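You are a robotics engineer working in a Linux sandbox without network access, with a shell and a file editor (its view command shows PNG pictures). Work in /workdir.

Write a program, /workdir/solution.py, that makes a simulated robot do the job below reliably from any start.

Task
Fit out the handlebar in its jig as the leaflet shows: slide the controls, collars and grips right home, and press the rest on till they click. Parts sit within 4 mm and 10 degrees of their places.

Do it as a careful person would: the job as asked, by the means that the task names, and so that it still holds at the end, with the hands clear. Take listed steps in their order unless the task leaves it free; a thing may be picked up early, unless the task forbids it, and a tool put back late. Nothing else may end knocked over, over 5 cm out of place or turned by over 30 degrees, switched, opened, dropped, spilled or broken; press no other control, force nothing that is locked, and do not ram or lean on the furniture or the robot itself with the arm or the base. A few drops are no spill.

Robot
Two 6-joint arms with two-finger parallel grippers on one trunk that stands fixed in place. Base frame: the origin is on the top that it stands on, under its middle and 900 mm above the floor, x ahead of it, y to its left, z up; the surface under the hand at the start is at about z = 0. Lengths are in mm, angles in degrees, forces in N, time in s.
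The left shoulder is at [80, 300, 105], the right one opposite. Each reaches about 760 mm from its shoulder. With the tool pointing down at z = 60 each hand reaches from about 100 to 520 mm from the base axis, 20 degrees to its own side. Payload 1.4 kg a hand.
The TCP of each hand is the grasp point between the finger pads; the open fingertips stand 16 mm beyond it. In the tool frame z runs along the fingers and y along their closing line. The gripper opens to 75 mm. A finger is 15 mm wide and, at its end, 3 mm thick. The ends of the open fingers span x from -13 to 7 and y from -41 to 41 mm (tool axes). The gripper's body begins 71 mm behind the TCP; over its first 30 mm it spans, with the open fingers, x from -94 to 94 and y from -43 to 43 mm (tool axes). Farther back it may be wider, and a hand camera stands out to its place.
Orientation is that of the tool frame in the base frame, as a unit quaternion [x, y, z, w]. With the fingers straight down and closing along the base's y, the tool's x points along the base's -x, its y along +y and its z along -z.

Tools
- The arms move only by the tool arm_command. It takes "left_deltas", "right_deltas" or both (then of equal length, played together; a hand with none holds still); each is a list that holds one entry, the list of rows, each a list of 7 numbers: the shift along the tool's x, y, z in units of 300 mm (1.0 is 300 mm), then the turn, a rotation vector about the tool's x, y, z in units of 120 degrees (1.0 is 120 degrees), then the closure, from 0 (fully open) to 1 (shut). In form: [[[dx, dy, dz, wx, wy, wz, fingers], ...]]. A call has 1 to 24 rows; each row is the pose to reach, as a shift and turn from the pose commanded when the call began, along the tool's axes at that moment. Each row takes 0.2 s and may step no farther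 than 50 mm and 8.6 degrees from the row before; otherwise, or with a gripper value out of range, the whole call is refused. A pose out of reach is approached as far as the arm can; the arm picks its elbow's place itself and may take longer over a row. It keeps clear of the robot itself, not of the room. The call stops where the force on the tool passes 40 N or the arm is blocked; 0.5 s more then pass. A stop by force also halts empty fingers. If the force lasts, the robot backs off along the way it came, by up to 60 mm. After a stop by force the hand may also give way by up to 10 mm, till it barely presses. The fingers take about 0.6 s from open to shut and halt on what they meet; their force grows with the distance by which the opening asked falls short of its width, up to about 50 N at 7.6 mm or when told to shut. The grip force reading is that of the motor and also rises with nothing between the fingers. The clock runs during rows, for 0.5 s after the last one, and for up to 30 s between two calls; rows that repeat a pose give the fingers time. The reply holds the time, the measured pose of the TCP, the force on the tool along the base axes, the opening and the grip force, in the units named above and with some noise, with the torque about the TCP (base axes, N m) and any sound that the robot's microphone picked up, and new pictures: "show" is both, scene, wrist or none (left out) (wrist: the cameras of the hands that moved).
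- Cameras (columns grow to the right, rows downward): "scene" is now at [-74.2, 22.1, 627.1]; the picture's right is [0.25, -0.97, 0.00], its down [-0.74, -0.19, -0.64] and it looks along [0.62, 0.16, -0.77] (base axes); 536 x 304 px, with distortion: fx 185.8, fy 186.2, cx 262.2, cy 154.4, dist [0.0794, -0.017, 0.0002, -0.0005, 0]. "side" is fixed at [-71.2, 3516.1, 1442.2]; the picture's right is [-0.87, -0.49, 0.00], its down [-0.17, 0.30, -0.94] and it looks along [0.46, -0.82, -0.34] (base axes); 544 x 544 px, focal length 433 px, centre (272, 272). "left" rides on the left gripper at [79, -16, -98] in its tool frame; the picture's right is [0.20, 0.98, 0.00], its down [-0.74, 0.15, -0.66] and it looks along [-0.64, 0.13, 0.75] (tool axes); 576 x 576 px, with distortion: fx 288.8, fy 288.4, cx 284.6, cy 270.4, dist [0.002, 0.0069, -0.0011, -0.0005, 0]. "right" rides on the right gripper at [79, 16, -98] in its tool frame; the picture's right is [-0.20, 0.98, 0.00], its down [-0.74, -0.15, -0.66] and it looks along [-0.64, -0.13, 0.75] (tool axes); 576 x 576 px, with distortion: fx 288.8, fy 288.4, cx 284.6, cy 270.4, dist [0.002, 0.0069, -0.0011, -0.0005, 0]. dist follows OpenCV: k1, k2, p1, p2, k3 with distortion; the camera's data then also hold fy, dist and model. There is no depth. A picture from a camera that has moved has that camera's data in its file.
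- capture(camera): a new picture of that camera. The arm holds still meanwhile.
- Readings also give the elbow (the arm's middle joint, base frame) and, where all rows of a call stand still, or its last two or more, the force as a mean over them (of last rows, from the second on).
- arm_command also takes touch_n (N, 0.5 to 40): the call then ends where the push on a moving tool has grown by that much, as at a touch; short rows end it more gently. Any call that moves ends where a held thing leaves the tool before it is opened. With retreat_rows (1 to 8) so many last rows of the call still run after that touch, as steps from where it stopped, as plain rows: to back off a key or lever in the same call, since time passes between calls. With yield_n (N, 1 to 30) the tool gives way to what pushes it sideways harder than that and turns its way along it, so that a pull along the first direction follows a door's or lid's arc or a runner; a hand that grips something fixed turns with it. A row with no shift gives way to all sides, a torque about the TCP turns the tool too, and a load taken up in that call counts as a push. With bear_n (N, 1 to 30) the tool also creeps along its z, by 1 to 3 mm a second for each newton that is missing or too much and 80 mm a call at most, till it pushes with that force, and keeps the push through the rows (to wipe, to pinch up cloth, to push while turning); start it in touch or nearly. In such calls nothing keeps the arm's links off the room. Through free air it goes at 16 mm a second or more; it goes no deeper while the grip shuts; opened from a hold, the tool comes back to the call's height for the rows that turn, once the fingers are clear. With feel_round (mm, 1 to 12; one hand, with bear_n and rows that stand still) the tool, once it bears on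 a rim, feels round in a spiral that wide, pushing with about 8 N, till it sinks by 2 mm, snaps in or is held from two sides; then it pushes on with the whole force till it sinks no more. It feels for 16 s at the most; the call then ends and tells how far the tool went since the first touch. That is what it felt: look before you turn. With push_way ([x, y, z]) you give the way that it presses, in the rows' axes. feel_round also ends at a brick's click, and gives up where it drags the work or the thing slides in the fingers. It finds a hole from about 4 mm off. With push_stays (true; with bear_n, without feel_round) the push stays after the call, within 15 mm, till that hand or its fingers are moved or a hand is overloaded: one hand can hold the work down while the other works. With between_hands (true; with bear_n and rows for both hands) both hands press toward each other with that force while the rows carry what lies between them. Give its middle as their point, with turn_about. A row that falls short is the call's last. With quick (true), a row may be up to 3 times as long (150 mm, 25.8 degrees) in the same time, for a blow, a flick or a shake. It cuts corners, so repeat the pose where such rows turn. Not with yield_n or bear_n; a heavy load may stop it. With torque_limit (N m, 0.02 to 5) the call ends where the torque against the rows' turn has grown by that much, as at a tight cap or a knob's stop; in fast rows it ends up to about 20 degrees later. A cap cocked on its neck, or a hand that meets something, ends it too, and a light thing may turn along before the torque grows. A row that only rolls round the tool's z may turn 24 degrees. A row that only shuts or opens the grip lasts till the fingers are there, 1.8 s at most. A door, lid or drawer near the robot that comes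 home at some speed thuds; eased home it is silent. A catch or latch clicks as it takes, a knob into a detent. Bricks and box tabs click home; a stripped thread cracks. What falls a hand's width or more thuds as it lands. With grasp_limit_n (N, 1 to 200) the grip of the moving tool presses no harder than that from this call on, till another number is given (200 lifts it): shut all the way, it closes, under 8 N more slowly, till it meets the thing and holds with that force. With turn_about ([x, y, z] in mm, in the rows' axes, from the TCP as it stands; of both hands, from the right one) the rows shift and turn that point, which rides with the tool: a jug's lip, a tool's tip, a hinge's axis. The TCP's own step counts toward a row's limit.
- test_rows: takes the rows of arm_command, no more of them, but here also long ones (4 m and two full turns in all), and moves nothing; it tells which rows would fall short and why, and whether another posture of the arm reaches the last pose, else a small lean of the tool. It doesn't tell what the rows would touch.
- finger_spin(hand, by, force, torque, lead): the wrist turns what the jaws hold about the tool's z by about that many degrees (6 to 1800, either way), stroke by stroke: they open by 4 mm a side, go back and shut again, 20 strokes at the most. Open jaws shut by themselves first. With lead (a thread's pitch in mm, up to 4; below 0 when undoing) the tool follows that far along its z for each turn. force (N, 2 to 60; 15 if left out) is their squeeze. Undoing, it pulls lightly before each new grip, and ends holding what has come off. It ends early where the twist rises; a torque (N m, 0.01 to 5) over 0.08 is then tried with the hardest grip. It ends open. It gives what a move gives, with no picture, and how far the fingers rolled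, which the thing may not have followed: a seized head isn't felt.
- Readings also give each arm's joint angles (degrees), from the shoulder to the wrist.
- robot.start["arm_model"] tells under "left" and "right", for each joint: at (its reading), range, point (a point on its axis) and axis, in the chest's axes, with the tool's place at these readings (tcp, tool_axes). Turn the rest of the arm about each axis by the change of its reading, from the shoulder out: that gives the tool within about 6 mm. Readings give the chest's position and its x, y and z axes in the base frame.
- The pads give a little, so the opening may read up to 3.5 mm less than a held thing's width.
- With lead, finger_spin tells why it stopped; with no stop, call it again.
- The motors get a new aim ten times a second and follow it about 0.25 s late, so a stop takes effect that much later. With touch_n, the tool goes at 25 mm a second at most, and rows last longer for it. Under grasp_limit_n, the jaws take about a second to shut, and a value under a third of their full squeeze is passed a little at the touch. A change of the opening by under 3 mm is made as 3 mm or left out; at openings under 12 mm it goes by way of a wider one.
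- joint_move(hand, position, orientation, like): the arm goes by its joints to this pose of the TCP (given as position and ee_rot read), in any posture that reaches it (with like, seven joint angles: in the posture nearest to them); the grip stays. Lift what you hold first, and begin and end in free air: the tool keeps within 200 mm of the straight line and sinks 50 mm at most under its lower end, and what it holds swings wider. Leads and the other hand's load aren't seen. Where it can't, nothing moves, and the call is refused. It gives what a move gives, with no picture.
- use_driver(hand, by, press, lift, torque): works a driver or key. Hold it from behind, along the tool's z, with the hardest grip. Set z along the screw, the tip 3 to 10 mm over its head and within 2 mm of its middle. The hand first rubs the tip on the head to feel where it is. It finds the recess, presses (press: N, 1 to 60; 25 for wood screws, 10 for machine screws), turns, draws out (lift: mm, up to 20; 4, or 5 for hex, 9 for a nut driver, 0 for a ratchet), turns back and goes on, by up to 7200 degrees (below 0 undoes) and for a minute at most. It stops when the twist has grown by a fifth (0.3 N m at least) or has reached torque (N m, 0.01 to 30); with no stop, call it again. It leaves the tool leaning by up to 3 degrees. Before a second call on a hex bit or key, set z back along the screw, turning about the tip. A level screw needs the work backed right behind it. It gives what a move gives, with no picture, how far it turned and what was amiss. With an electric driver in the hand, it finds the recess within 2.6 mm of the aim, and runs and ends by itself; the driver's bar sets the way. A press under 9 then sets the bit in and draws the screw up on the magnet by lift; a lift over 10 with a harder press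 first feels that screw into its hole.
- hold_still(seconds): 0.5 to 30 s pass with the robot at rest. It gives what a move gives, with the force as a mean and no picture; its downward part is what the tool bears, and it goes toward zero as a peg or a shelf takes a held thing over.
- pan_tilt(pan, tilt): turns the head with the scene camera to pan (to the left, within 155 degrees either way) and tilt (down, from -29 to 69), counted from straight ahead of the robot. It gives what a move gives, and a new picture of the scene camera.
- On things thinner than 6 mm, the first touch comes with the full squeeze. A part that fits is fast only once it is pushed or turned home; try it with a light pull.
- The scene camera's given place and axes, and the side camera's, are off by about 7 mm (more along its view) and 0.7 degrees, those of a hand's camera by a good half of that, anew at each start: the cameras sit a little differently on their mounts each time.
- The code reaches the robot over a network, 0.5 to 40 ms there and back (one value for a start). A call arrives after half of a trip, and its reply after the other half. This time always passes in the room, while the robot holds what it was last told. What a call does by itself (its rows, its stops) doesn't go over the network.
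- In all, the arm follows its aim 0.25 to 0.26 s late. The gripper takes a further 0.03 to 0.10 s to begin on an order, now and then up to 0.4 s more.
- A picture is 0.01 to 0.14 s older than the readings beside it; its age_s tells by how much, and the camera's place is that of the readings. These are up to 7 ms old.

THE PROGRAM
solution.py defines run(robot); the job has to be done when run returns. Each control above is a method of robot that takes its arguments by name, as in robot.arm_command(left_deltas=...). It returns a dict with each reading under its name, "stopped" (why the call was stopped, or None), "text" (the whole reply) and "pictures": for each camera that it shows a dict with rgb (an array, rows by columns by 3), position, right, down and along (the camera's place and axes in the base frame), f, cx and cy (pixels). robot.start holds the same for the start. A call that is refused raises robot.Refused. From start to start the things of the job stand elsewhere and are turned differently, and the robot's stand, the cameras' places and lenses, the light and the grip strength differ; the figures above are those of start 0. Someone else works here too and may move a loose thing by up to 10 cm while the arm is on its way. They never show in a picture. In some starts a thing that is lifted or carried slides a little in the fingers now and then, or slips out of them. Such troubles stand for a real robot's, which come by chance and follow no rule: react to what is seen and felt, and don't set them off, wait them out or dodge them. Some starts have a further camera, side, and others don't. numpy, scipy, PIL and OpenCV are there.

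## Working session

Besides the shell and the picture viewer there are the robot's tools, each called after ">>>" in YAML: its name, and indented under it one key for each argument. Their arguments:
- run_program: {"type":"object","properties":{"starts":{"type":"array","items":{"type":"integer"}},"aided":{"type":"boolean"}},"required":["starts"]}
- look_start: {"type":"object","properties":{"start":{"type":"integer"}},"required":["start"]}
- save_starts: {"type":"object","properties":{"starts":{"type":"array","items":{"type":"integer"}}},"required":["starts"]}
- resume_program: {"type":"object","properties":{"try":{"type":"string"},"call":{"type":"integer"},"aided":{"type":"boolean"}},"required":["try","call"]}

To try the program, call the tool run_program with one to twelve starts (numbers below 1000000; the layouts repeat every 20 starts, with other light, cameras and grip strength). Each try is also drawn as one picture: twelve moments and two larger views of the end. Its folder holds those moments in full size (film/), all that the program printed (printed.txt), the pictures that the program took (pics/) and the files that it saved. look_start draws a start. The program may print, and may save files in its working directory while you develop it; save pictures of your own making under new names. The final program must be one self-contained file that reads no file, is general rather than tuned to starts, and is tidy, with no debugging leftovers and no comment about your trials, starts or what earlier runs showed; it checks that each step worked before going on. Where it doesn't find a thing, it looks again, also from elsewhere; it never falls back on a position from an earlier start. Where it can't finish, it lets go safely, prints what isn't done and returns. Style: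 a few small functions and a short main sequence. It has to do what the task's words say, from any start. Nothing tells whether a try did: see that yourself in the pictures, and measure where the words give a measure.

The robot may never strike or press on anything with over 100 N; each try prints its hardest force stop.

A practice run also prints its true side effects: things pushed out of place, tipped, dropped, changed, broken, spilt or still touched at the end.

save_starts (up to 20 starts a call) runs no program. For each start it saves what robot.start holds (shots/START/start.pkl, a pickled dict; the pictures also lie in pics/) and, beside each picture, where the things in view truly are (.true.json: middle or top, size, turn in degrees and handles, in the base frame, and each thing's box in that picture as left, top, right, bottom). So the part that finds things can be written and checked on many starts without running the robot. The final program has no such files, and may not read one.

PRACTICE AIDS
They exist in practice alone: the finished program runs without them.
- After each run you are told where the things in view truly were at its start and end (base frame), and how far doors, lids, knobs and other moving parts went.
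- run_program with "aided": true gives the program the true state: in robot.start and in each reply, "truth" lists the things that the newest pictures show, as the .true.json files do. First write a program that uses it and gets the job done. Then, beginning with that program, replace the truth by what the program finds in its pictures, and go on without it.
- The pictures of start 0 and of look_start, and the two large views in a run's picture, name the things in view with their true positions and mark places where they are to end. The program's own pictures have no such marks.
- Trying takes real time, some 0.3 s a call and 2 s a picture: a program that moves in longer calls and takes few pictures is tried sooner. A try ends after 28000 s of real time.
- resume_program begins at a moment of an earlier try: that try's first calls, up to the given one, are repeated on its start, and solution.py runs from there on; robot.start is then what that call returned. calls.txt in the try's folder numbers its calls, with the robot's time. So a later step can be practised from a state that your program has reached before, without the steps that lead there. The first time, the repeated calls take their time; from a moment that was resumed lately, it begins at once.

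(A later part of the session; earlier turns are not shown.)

View /tmp/a.png

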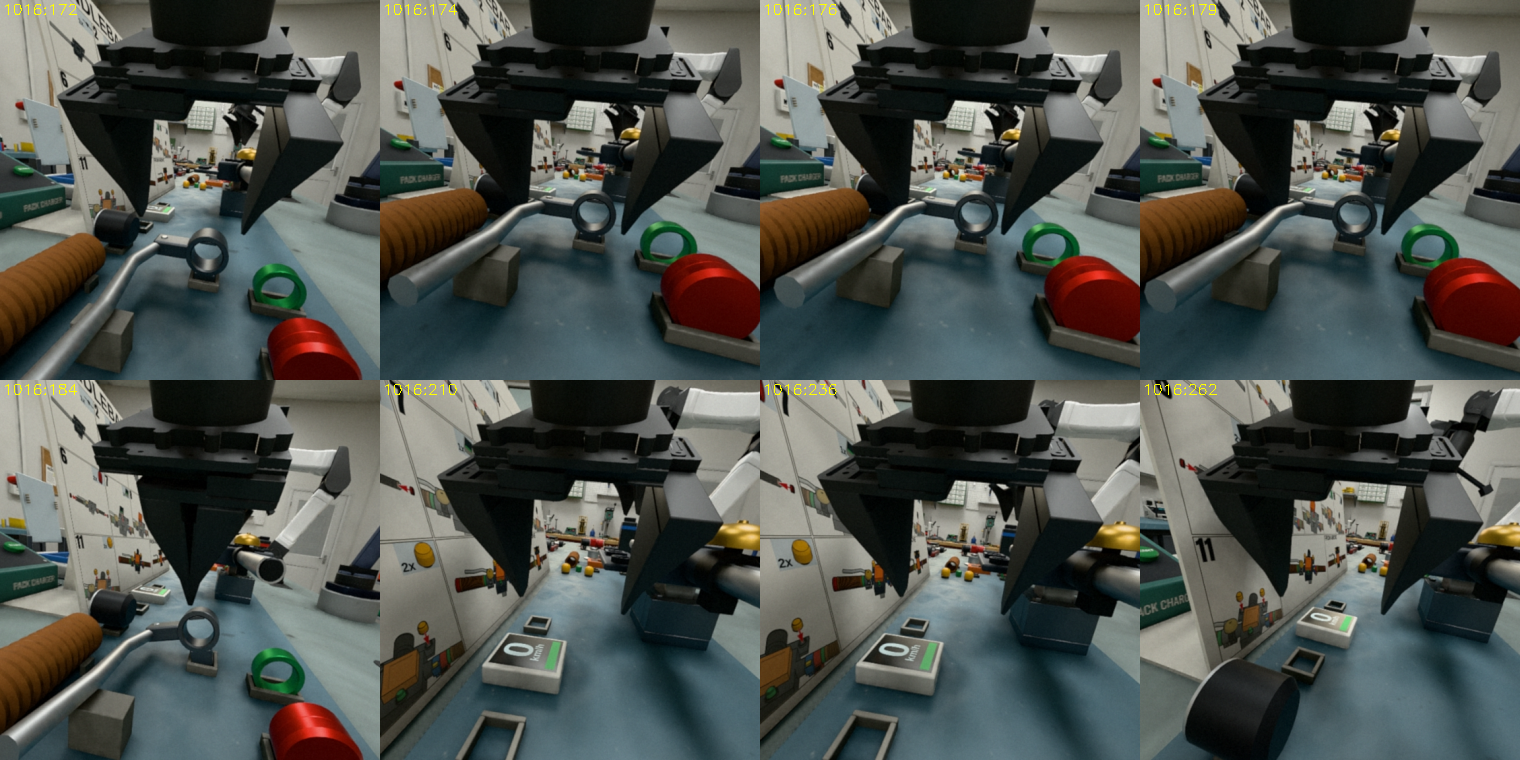

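```bash
cd /workdir; export OMP_NUM_THREADS=1 OPENBLAS_NUM_THREADS=1; cat dev/t99.py; python dev/t99.py 2>&1 | tail -30; cat dev/t104.py; cat dev/rp.py
```

```text
# slip-outs: "held thing left the tool" with the fingers shut on a part
import sys,glob,re,pickle,os
for d in sorted(glob.glob('/workdir/runs/0*_start*')):
    if not os.path.exists(d+'/rec.pkl') or not os.path.exists(d+'/log.txt'): continue
    try: rec=pickle.load(open(d+'/rec.pkl','rb'))['rec']
    except Exception: continue
    ev=[(0,'')]; pl=[(0,'')]
    for l in open(d+'/log.txt'):
        m=re.match(r'\[(\d+)\] PLAN (.*?) (left|right) t',l)
        if m: pl.append((int(m[1]),m[2]))
        m=re.match(r'\[(\d+)\] >> (\w+)',l)
        if m: ev.append((int(m[1]),m[2]))
    for i,(n,k,r) in enumerate(rec):
        if 'left the tool' in (r.get('stopped') or '') and 'grasp_limit_n' not in k:
            s='left' if 'left hand' in r['stopped'] else 'right'
            print(d[-12:],i+1,[p for p in pl if p[0]<=i][-1],[p for p in ev if p[0]<=i][-1],r['stopped'][11:18],'p',[round(x) for x in r[s+'_position']],'op',r[s+'_opening'],rec[i-1][2][s+'_opening'],r.get('heard'))
/017_start39 244 (234, 'right grip') (234, 'pick') row 2 ( p [383, -254, 38] op 29.6 48.6 None
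/017_start39 288 (276, 'left grip') (276, 'pick') row 2 ( p [384, 357, 31] op 29.6 48.6 None
/017_start39 302 (292, 'left grip') (292, 'pick') row 2 ( p [384, 359, 35] op 29.3 48.6 None
/017_start39 313 (306, 'left grip') (306, 'pick') row 2 ( p [384, 358, 34] op 29.3 48.3 None
/017_start39 323 (317, 'left grip') (317, 'pick') row 2 ( p [384, 358, 34] op 29.6 48.3 None
/017_start40 202 (196, 'right grip') (196, 'pick') row 2 ( p [381, -259, 34] op 30.1 48.5 None
/017_start40 245 (237, 'left grip') (237, 'pick') row 2 ( p [378, 366, 34] op 30.1 48.5 None
/017_start44 228 (222, 'left grip') (222, 'pick') row 2 ( p [383, 358, 34] op 29.6 48.5 None
/017_start45 201 (196, 'right grip') (196, 'pick') row 2 ( p [385, -255, 37] op 30.0 48.5 None
/017_start45 210 (205, 'right grip') (205, 'pick') row 3 ( p [385, -255, 36] op 30.0 49.0 None
/017_start47 127 (118, 'brake lever') (118, 'pick') row 5 ( p [269, 313, 139] op 0.0 58.8 None
/017_start48 208 (200, 'right grip') (200, 'pick') row 2 ( p [384, -256, 38] op 30.1 48.4 None
/017_start48 252 (240, 'left grip') (240, 'pick') row 2 ( p [384, 359, 31] op 29.4 48.4 None
/017_start48 266 (256, 'left grip') (256, 'pick') row 2 ( p [384, 358, 37] op 29.8 48.4 None
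/017_start49 254 (244, 'right grip') (244, 'pick') row 2 ( p [385, -254, 39] op 30.0 48.4 None
/017_start49 294 (286, 'left grip') (286, 'pick') row 2 ( p [382, 362, 35] op 29.7 48.4 None
/017_start50 224 (214, 'right grip') (214, 'pick') row 2 ( p [385, -254, 37] op 29.4 48.4 None
/017_start50 234 (228, 'right grip') (228, 'pick') row 2 ( p [384, -254, 39] op 29.7 48.4 None
/017_start51 206 (197, 'right grip') (197, 'pick') row 2 ( p [384, -257, 35] op 29.9 48.4 None
/019_start59 170 (157, 'key') (157, 'pick') row 5 ( p [351, -161, 176] op 0.0 13.0 None
/022_start74 145 (134, 'brake lever') (134, 'pick') row 7 ( p [310, 294, 78] op 0.0 59.0 None
/023_start88 343 (334, 'display') (334, 'pick') row 8 ( p [380, 164, 66] op 0.0 48.7 None
025_start100 78 (67, 'bell') (67, 'pick') row 9 ( p [375, 217, 104] op 0.0 36.9 None
025_start108 358 (350, 'left grip') (350, 'pick') row 5 ( p [384, 357, 54] op 30.1 30.4 None
027_start100 338 (329, 'left end cap') (329, 'pick') row 6 ( p [245, 315, 106] op 0.0 30.7 None
027_start100 700 (364, 'left end cap') (696, 'recover') row 6 ( p [246, 320, 105] op 0.0 30.4 None
028_start127 514 (501, 'right signal') (501, 'pick') row 6 ( p [353, -82, 126] op 0.0 18.4 None
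029_start135 33 (24, 'bell') (24, 'pick') row 10  p [380, 220, 99] op 0.0 36.5 None
029_start139 33 (24, 'bell') (24, 'pick') row 7 ( p [324, 261, 174] op 0.0 37.1 None
037_start131 38 (24, 'light switch') (24, 'pick') row 20  p [243, -166, 103] op 0.0 40.2 None
# clearances of candidate holds
import pickle,sys,os
exec(open('/workdir/dev/core.py').read())
np.set_printoptions(precision=1,suppress=True,linewidth=200)
KNOWN=eval(open('/workdir/dev/hooks.py').read().split('KNOWN = ')[1].split('}')[0]+'}')
class R: start=pickle.load(open('/workdir/shots/0/start.pkl','rb')); Refused=Exception
parts=leaflet(); arms={s:Arm(R,s,parts) for s in ('right','left')}
for a in arms.values(): a.base=pose((-250,-70,TABLE))
def stage(name):
    k=[p.name for p in parts].index(name)
    for i,p in enumerate(parts):
        p.pose=p.at_rest() if i<k else pose(np.r_[np.subtract(KNOWN[p.name],(250,70)),0],p.home[:3,:3])@p.lying
    return parts[k]
def detail(arm,T,op,tree):
    out=[]
    for sh,at in hand(op)+[(CAMERA,arm.mount)]:
        P=carry(T@at,sh.skin); out.append(min(tree.query(P)[0].min(),(P[:,2]-MAT).min(),before_leaflet(P).min()))
    return np.array(out)
def show(name,side,hs,tag=''):
    p=stage(name); arm=arms[side]; tree=obstacles(parts,p)
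    for hold,w in hs:
        s,e=p.pose@hold,p.home@hold
        print(name,tag,'tip',(hold@FINGERTIP)[:3,3],'lean %d'%round(np.degrees(np.arccos(-hold[2,2]))),'| pick',detail(arm,s,gape(w,p.slack),tree),'lee %.0f'%arm.leeway(s),'| home',detail(arm,e,w-1,tree),detail(arm,e,gape(w,10),tree)[:2],'lee %.0f'%arm.leeway(e,p.way*28*p.clicks))
if __name__=='__main__': exec(sys.argv[1])
# helpers for recorded runs: Run(name).shot(call) / .picture(call) / .fits ; CLI: rp.py out scale cols [-f] run:call[:x0,y0,x1,y1] ...
import pickle,sys,os,glob
exec(open('/workdir/dev/core.py').read()); np.set_printoptions(precision=1,suppress=True,linewidth=220)
def v6(T):
    v = between(np.eye(4), T); return np.r_[v[:3], np.degrees(v[3:])]
def shapes(g): return [((FINGERS[n] if n in FINGERS else globals()[n]),T) for n,T in g if n is not None]
class Run:
    def __init__(s,name):
        s.dir=f'/workdir/runs/{name}'; d=pickle.load(open(s.dir+'/rec.pkl','rb')); s.rec,s.fits=d['rec'],d['fits']
        files=sorted((f for f in glob.glob(s.dir+'/pics/*.png') if not os.path.basename(f).startswith('000')),key=lambda f:(int(os.path.basename(f).split('_')[0]),f))
        calls=[(i+1,c) for i,(n,k,r) in enumerate(s.rec) for c in sorted(r.get('pictures') or {})]
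        s.files=dict(zip(calls,files)); s.side={i:c for i,c in calls}
        if len(calls)!=len(files): print('pics',len(files),'calls',len(calls))
    def shot(s,call,side=None):
        side=side or s.side[call]; return dict(s.rec[call-1][2]['pictures'][side],rgb=cv2.imread(s.files[call,side])[...,::-1].copy())
    def picture(s,call,side=None): return Picture(s.shot(call,side))
def overlay(P,items,sc,box=None):
    x0,y0,x1,y1=box or (0,0,*P.size); im=cv2.resize(P.rgb[y0:y1,x0:x1,::-1],None,fx=sc,fy=sc,interpolation=cv2.INTER_CUBIC)
    for group,T,others,col in items:
        pts,_=P.visible(group,T,others)
        for u,v in (P.project(carry(T,pts))-(x0,y0)+0.5)*sc: cv2.circle(im,(int(u),int(v)),0 if sc<1.5 else 1,col,-1)
    return im[::-1,::-1].copy()
def sheet(out,ims,cols):
    H=max(i.shape[0] for i in ims); W=max(i.shape[1] for i in ims); ims=[cv2.copyMakeBorder(i,0,H-i.shape[0],0,W-i.shape[1],0) for i in ims]
    while len(ims)%cols: ims.append(np.zeros_like(ims[0]))
    cv2.imwrite(out,np.vstack([np.hstack(ims[r:r+cols]) for r in range(0,len(ims),cols)]))
if __name__=='__main__':
    a=sys.argv[1:]; fit='-f' in a; a=[x for x in a if x!='-f']; runs={}; ims=[]; box=None
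    for spec in a[3:]:
        p=spec.split(':')
        if p[0]: name=p[0]
        R=runs.get(name) or runs.setdefault(name,Run(name)); call=int(p[1])
        if len(p)>2: box=tuple(map(int,p[2].split(',')))
        items=[(shapes(f['group']),f['out'][0],shapes(f['others']),(0,255,255) if f['group'][0][0]=='JIG' else (255,0,255)) for f in R.fits if f['call']==call and fit]
        im=overlay(R.picture(call),items,float(a[1]),box); cv2.putText(im,f'{name[-2:]}:{call}',(3,14),0,0.5,(0,255,255),1); ims.append(im)
    sheet(a[0],ims,int(a[2]))
```

View /tmp/f0.png

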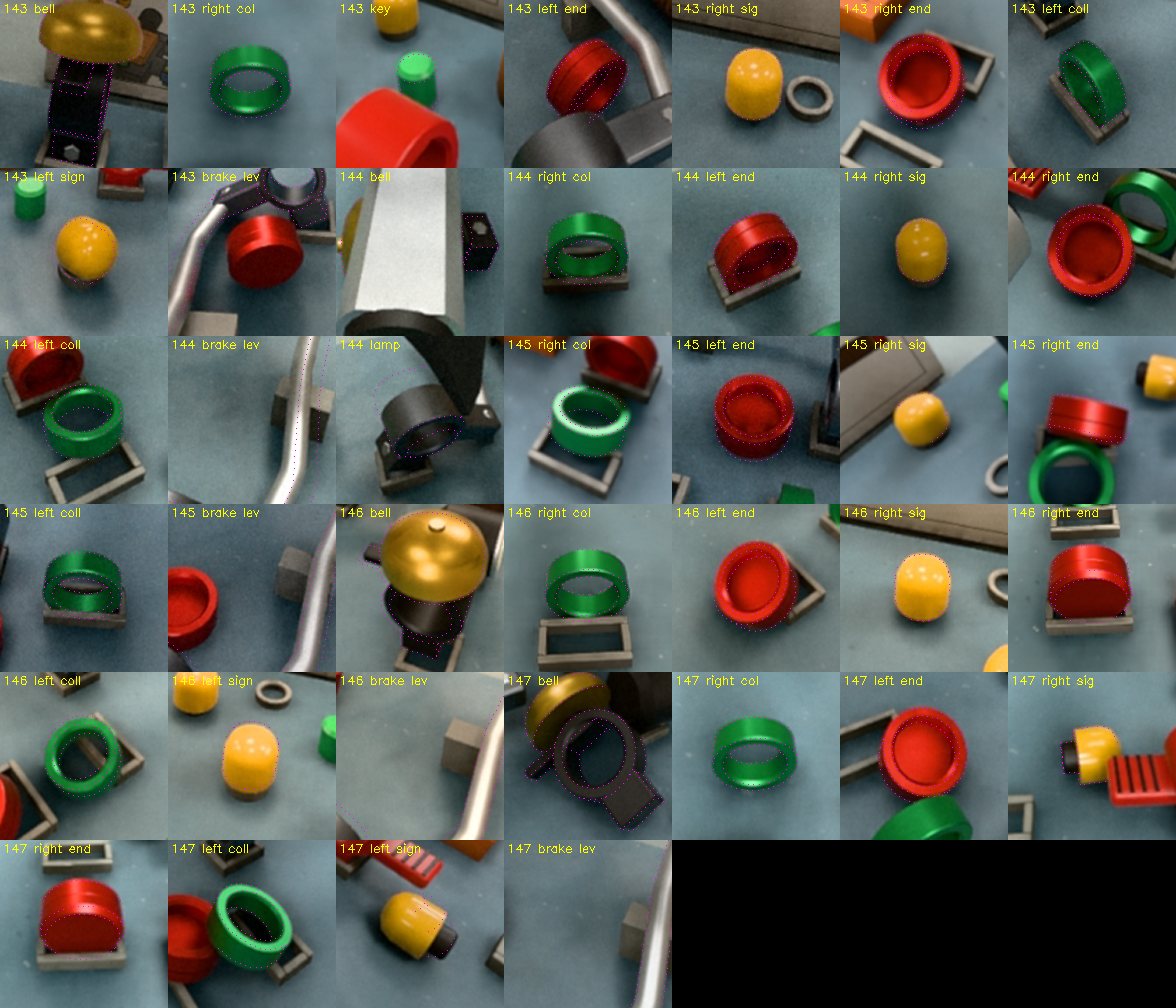

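```bash
cd /workdir; cat dev/sim.py; cat dev/hooks.py; cat dev/full.py; cat dev/t84.py; cat dev/ed.py; cat dev/lg.sh
```

```text
# offline kinematic stand-in: perfect arm, no pictures; checks planning only.  usage: sim.py exp [start]
import pickle,time,sys,os
os.chdir('/tmp')
exec(open('/workdir/dev/core.py').read())
class R:
    start=pickle.load(open('/workdir/shots/%s/start.pkl'%(sys.argv[2] if len(sys.argv)>2 else 0),'rb')); Refused=Exception
_course=Arm.course; ROWS=[0]; N=[0]
def course(s,path,pace,force=np.zeros(3),shake=0):
    c=_course(s,path,pace,force,shake); s.next=np.array(path[-1]); P=[s.chain(a)[0] for a in [s.aim,*c]]; ROWS[0]+=len(c)+5; N[0]+=1+len(c)//22
    st=np.array([between(A,B) for A,B in zip(P,P[1:])]); assert norm(st[:,:3],axis=1).max()<50 and norm(st[:,3:],axis=1).max()<0.15,st
    m=np.degrees(np.minimum(c-s.limits[:,0],s.limits[:,1]-c).min(0))
    if m.min()<0.1: print('   AT LIMIT',m,force)
    if norm(force)==36 and VERB: print('   36N load deg',np.degrees(s.load(s.next,force)),'margin',m)
    if np.ndim(pace) and VERB: print('   travel',s.side,len(c),'rows top',max(s.tool(q)[2,3] for q in path).round(),'to',s.tool(s.next)[:3,3],round(s.leeway(s.tool(s.next))))
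    s.f=norm(force); return c
Arm.course=course; VERB='-v' in sys.argv
def play(courses,wait=0,**o):
    for a,c in courses.items():
        a.aim=c[-1]; a.q=getattr(a,'next',a.q); a.opening=a.asked or max(a.width-1.5,0)
        if a.work and getattr(a,'f',0)>=30 and ('-p' not in sys.argv or not a.width): a.work.heard=1
class View:
    def __init__(s,arm): ROWS[0]+=4; N[0]+=1; s.camera=arm.tool()@arm.mount
    def measure(s,shape,guess,*a): return guess,1
    def shown(s,*a): return 1
def stand(s): ROWS[0]+=4; N[0]+=1; s.aim=s.q
Arm.stand=stand
def see_jig(*a): pass
def has_caught(*a): return True
def find_jig(arm,view): arm.base=pose((-250,-70,TABLE)); arm.located=True
def find(p,*a): p.pose=pose(np.r_[np.subtract(KNOWN[p.name],(250,70)),0],p.home[:3,:3])@p.lying; return True
exec(open('/workdir/dev/hooks.py').read()); exec(open(f'/workdir/dev/{sys.argv[1]}.py').read())
def log(*a):
    if a[0] in('PLAN','SETBACK in'): _print('t%.0f n%d'%(ROWS[0]*0.2,N[0]),*a)
t0=time.time(); experiment(R); print('sim s',ROWS[0]*0.2,'calls',N[0],'cpu',time.time()-t0)


# ================= dev hooks
import pickle, time, traceback
np.set_printoptions(precision=1, suppress=True, linewidth=220)
LOG = open('log.txt', 'w'); REC = []; FITS = []; CALL = [0]; LAST = {'r': {}}; ARMS = {}; TRUTH = {}
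_print = print
def log(*a): _print(f'[{CALL[0]}]', *a, file=LOG, flush=True)
SHAPES = {id(v): k for k, v in list(globals().items()) if isinstance(v, Shape)}; SHAPES.update({id(v): k for k, v in FINGERS.items()})
class Spy:
    def __init__(s, robot): s.robot, s.start, s.Refused = robot, robot.start, robot.Refused
    def __getattr__(s, name):
        def call(**kw):
            CALL[0] += 1
            t = time.time(); r = getattr(s.robot, name)(**kw); LAST['r'] = r; r['wall'] = (t, time.time())
            r['aims'] = {k: (a.aim.copy(), a.sag.copy()) for k, a in ARMS.items()}
            REC.append((name, kw, {k: ({c: {a: b for a, b in p.items() if a != 'rgb'} for c, p in v.items()} if k == 'pictures' else v) for k, v in r.items()}))
            extra = [l for l in r['text'].split('\n') if l.strip() and not l.startswith(('time', 'left_', 'right_', 'chest', 'head pan', 'left joints', 'right joints', 'stops so far'))]
            if extra or name != 'arm_command': log('TEXT', name[:5], ' | '.join(extra)[:130], 'F', r.get('left_force'), r.get('right_force'))
            if CALL[0] % 100 == 0: dump()
            return r
        return call
_init = Arm.__init__
def init(s, robot, side, parts): _init(s, robot, side, parts); ARMS[side] = s
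Arm.__init__ = init
_fit = Picture.fit
def fit_(s, group, guess, spread, others):
    out = _fit(s, group, guess, spread, others); nm = lambda g: [(SHAPES.get(id(a), 'GRIP'), T) for a, T in g]
    if not LAST.get('finding'): FITS.append(dict(call=CALL[0], group=nm(group), guess=guess, spread=spread, others=nm(others), out=out))
    return out
Picture.fit = fit_
def v6(T):
    v = between(np.eye(4), T); return np.r_[v[:3], np.degrees(v[3:])]
def truth(part):
    key = part.name.split()[-1]
    c = [t for t in LAST['r'].get('truth') or [] if key in t['name'] and (key not in ('grip', 'display') or t['name'].split()[-1] == key)]
    c.sort(key=lambda t: norm(np.array(t['centre']) - [250, 70, 94] - part.pose[:3, 3]))
    if not c: return ''
    sk = carry(part.pose, part.shape.skin); mid = (sk.min(0) + sk.max(0)) / 2
    return f"true-est {np.array(c[0]['centre']) - [250, 70, 94] - mid} yaw {c[0]['yaw']} tilt {c[0]['tilt']}"
def tell(arm, part, tag):
    qs = ' '.join(('j' if f['group'][0][0] == 'JIG' else '') + '%d' % (100 * f['out'][2]) for f in FITS[-5:] if f['call'] == CALL[0])
    rel = np.r_[part.pose[:3, 3] - part.home[:3, 3], v6(pose(R=part.pose[:3, :3] @ part.home[:3, :3].T))[3:]]
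    log(f"{tag} {part.name} q {qs} rel", rel, 'tcp', carry(inv(part.pose), arm.tool()[:3, 3]), 'f', arm.force, 'op', arm.opening, truth(part))
def wrap(name, after=None, before=None):
    f = globals()[name]
    def g(*a, **k):
        if before: before(*a, **k)
        try: out = f(*a, **k)
        except Setback as e: log('SETBACK in', name, e); raise
        if after: after(out, *a, **k)
        return out
    globals()[name] = g
wrap('see_held', lambda out, arm, *a: tell(arm, arm.held, 'held'))
wrap('see_part', lambda out, arm, part, *a: tell(arm, part, 'seen' if out else 'UNSEEN'))
def found(out, part, *a):
    LAST['finding'] = False
    if not out: return log('MISSING', part.name)
    e = min((part.pose[:2, 3] - np.subtract(v, (250, 70)) for k, v in KNOWN.items() if k == part.name or 'signal' in k and 'signal' in part.name), key=norm)
    log('found', part.name, e, round((heading(part.pose) - heading(part.home) + 180) % 360 - 180))
wrap('find', found, lambda *a: LAST.update(finding=True))
def planned(out, arm, part, parts):
    if not LAST.pop('reach', 0) or not out[0]: return
    hold, w = part.choices()[out[1]]
    log('PLAN', part.name, arm.side, 't', LAST['r'].get('time'), 'lean', round(np.degrees(np.arccos(-hold[2, 2]))), 'yaw', [round(np.degrees(np.arctan2(-T[0, 1], T[1, 1]))) for T in (part.pose @ hold, out[2] @ hold)], w, 'merit %.2f' % out[0], '' if out[2] is part.home else 'RELAY %s -> %s tip %s'%(part.pose[:2,3],out[2][:2,3],(hold@FINGERTIP)[:2,3]))
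wrap('plan_hold', planned); wrap('reach_for', None, lambda *a: LAST.update(reach=1))
def tried(c, part, view):
    miss, ray = part.pose[:3, 3] - part.before_home(1.3)[:3, 3], unit(part.pose[:3, 3] - view.camera[:3, 3]); side = unit(np.cross(ray, UP))
    if not part.on_bar: log('TRY', part.name, '|', 0, int(c), part.tries, part.heard, '%.1f %.1f %.1f' % (miss @ ray, miss @ side, miss @ np.cross(side, ray)), '| [0. 0.]', truth(part), 'z', part.pose[2, 3].round(1))
wrap('has_caught', tried)
for _n in ('pick', 'thread', 'slide', 'press', 'let_go', 'insert', 'recover', 'survey', 'park', 'inspect', 'put_away', 'back_up', 'straighten', 'lay_down', 'drag'):
    if _n in globals(): wrap(_n, None, None if _n == 'park' else lambda *a, _n=_n: log('>>', _n))
def print(*a):
    log('PRINT', *a)
    if not str(a[0]).startswith('Setback'): _print(*a)
def dump():
    pickle.dump(dict(rec=REC, fits=FITS), open('rec.pkl', 'wb'))
KNOWN = {'light switch': (386, 102), 'bell': (378, 212), 'throttle': (320, -200), 'brake lever': (290, 292), 'right collar': (240, -204), 'left collar': (240, 308), 'right grip': (382, -254),
         'left grip': (382, 358), 'right end cap': (240, -252), 'left end cap': (240, 356), 'display': (378, 158), 'cover': (308, -276), 'key': (360, -174), 'lamp': (379, 267), 'right signal': (336, -142), 'left signal': (388, -142)}
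main = globals().get('run')
def run(robot):
    t0 = time.process_time()
    try: experiment(Spy(robot))
    except Exception: log(traceback.format_exc()); _print(traceback.format_exc()[-200:])
    log('END cpu', time.process_time() - t0, 'time', LAST['r'].get('time')); dump()
def which(robot): return int(round(robot.start['left_position'][2] * 10 + robot.start['right_position'][2] * 10))
def experiment(robot):
    main(robot)
    r = robot.capture(camera='scene')
    for t in r.get('truth') or []:
        if any(k in t['name'] for k in ('brake', 'board', 'jig', 'leaflet')): log('FINAL', t['name'], t['centre'], t['size'], t['yaw'], t['tilt'])
    log('FINAL tilts', [(t['name'].split()[-1], t['tilt']) for t in r.get('truth') or [] if t['centre'][2] > 80 and abs(t['centre'][0] - 270) < 70])
# offline replay of a recorded survey; prints candidates:  t84.py run seed names...
import sys,time,pickle,glob,json; args=sys.argv[1:]; sys.argv=['x']; exec(open('/workdir/dev/rp.py').read().split("if __name__")[0]); np.set_printoptions(precision=1)
exec('KNOWN'+open('/workdir/dev/hooks.py').read().split('\nKNOWN')[1].split('\nmain')[0])
def start_of(name):
    n=int(name.split('start')[1]); st=dict(pickle.load(open(f'/workdir/shots/{n%20}/start.pkl','rb'))); d=f'/workdir/runs/{name}/pics/000_'
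    st['pictures']={}
    for s in ('left','right'):
        j=json.load(open(d+s+'.json')); j['rgb']=cv2.imread(d+s+'.png')[...,::-1].copy(); st['pictures'][s]=j
    return st
def replay(name,seed):
    global play,RANDOM
    RANDOM=np.random.default_rng(seed); R=Run(name)
    class robot: start=start_of(name)
    for s in ('left','right'):
        c=min(c for c in R.side if R.side[c]==s); p=R.shot(c); r=R.rec[c-1][2]
        read=pose(r[s+'_position'],Rotation.from_quat(r[s+'_ee_rot']).as_matrix()); cam=pose(p['position'],np.c_[p['right'],p['down'],p['along']])
        p0=robot.start['pictures'][s]; T=pose(p0['position'],np.c_[p0['right'],p0['down'],p0['along']])@inv(cam)@read
        robot.start[s+'_position']=T[:3,3]; robot.start[s+'_ee_rot']=Rotation.from_matrix(T[:3,:3]).as_quat()
    arms={s:Arm(robot,s,[]) for s in ('right','left')}; views=[]; qs=[]
    for c in sorted(R.side)[:10]:
        side=R.side[c]; arm=arms[side]
        def play(*a,**k):
            arm.note(R.rec[c-1][2]); return dict(pictures={side:R.shot(c)})
        v=View(arm)
        if not arm.located: find_jig(arm,v)
        if arm.located: see_jig(arm,v,[]); views.append(v); qs.append(QS[-1])
    return views,qs,arms
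QS=[]; _learn=Arm.learn
def learn(*a): q=_learn(*a); QS.append(int(100*q)); return q
Arm.learn=learn
def err(p,T=None): return min(((p.pose if T is None else T)[:2,3]-np.subtract(v,(250,70)) for k,v in KNOWN.items() if k==p.name or 'signal' in k and 'signal' in p.name),key=norm)
if __name__=='__main__' and args:
    views,qs,arms=replay(args[0],int(args[1])); parts=leaflet(); print(qs); _spot=spot
    def spot(views,colours,width,lying,yaws,things,count):
        out=_spot(views,colours,width,lying,yaws,things,count)
        if any(a in p.name for a in args[2:]):
            for k,(score,guess) in enumerate(out):
                if k>5 and norm(err(p,guess))>12: continue
                nearest=sorted(views,key=lambda view:-view.shown(p.shape,guess,things))[:3]
                print('   %d %.2f'%(k,score),err(p,guess),round(heading(guess)),[(views.index(v),v.shown(p.shape,guess,things),round(v.measure(p.shape,guess,p.unsure(5,10),things)[1],2)) for v in nearest])
        return out
    for p in sorted(parts,key=lambda p:np.ptp(p.colours[0])<0.1):
        ok=find(p,views,parts,0)
        if any(a in p.name for a in args[2:]): print(p.name,err(p) if ok else 'MISSING')
def edit(path, *pairs):
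    s=open(path).read()
    for a,b in pairs:
        assert s.count(a)==1,(path,a,s.count(a))
        s=s.replace(a,b)
    open(path,'w').write(s)
def swap(path, first, last, text):
    s=open(path).read(); a=s.index(first); b=s.index(last,a+1) if last else len(s)
    open(path,'w').write(s[:a]+text+s[b:])
#!/bin/bash
# lg.sh run lo hi [step]
awk -v lo=$2 -v hi=$3 '{n=$1; gsub(/[][]/,"",n); if (n+0>=lo && n+0<=hi) print}' /workdir/runs/$1/log.txt | grep -v -E "survey|TEXT stops so far: [0-9]+$" | sed 's/light switch/switch/; s/brake lever/brake/; s/right /R/; s/left /L/; s/  */ /g; s/\[ /[/g; s/true-est/d/; s/\.0 tilt/ t/; s/yaw //' | cut -c1-${W:-190}
```

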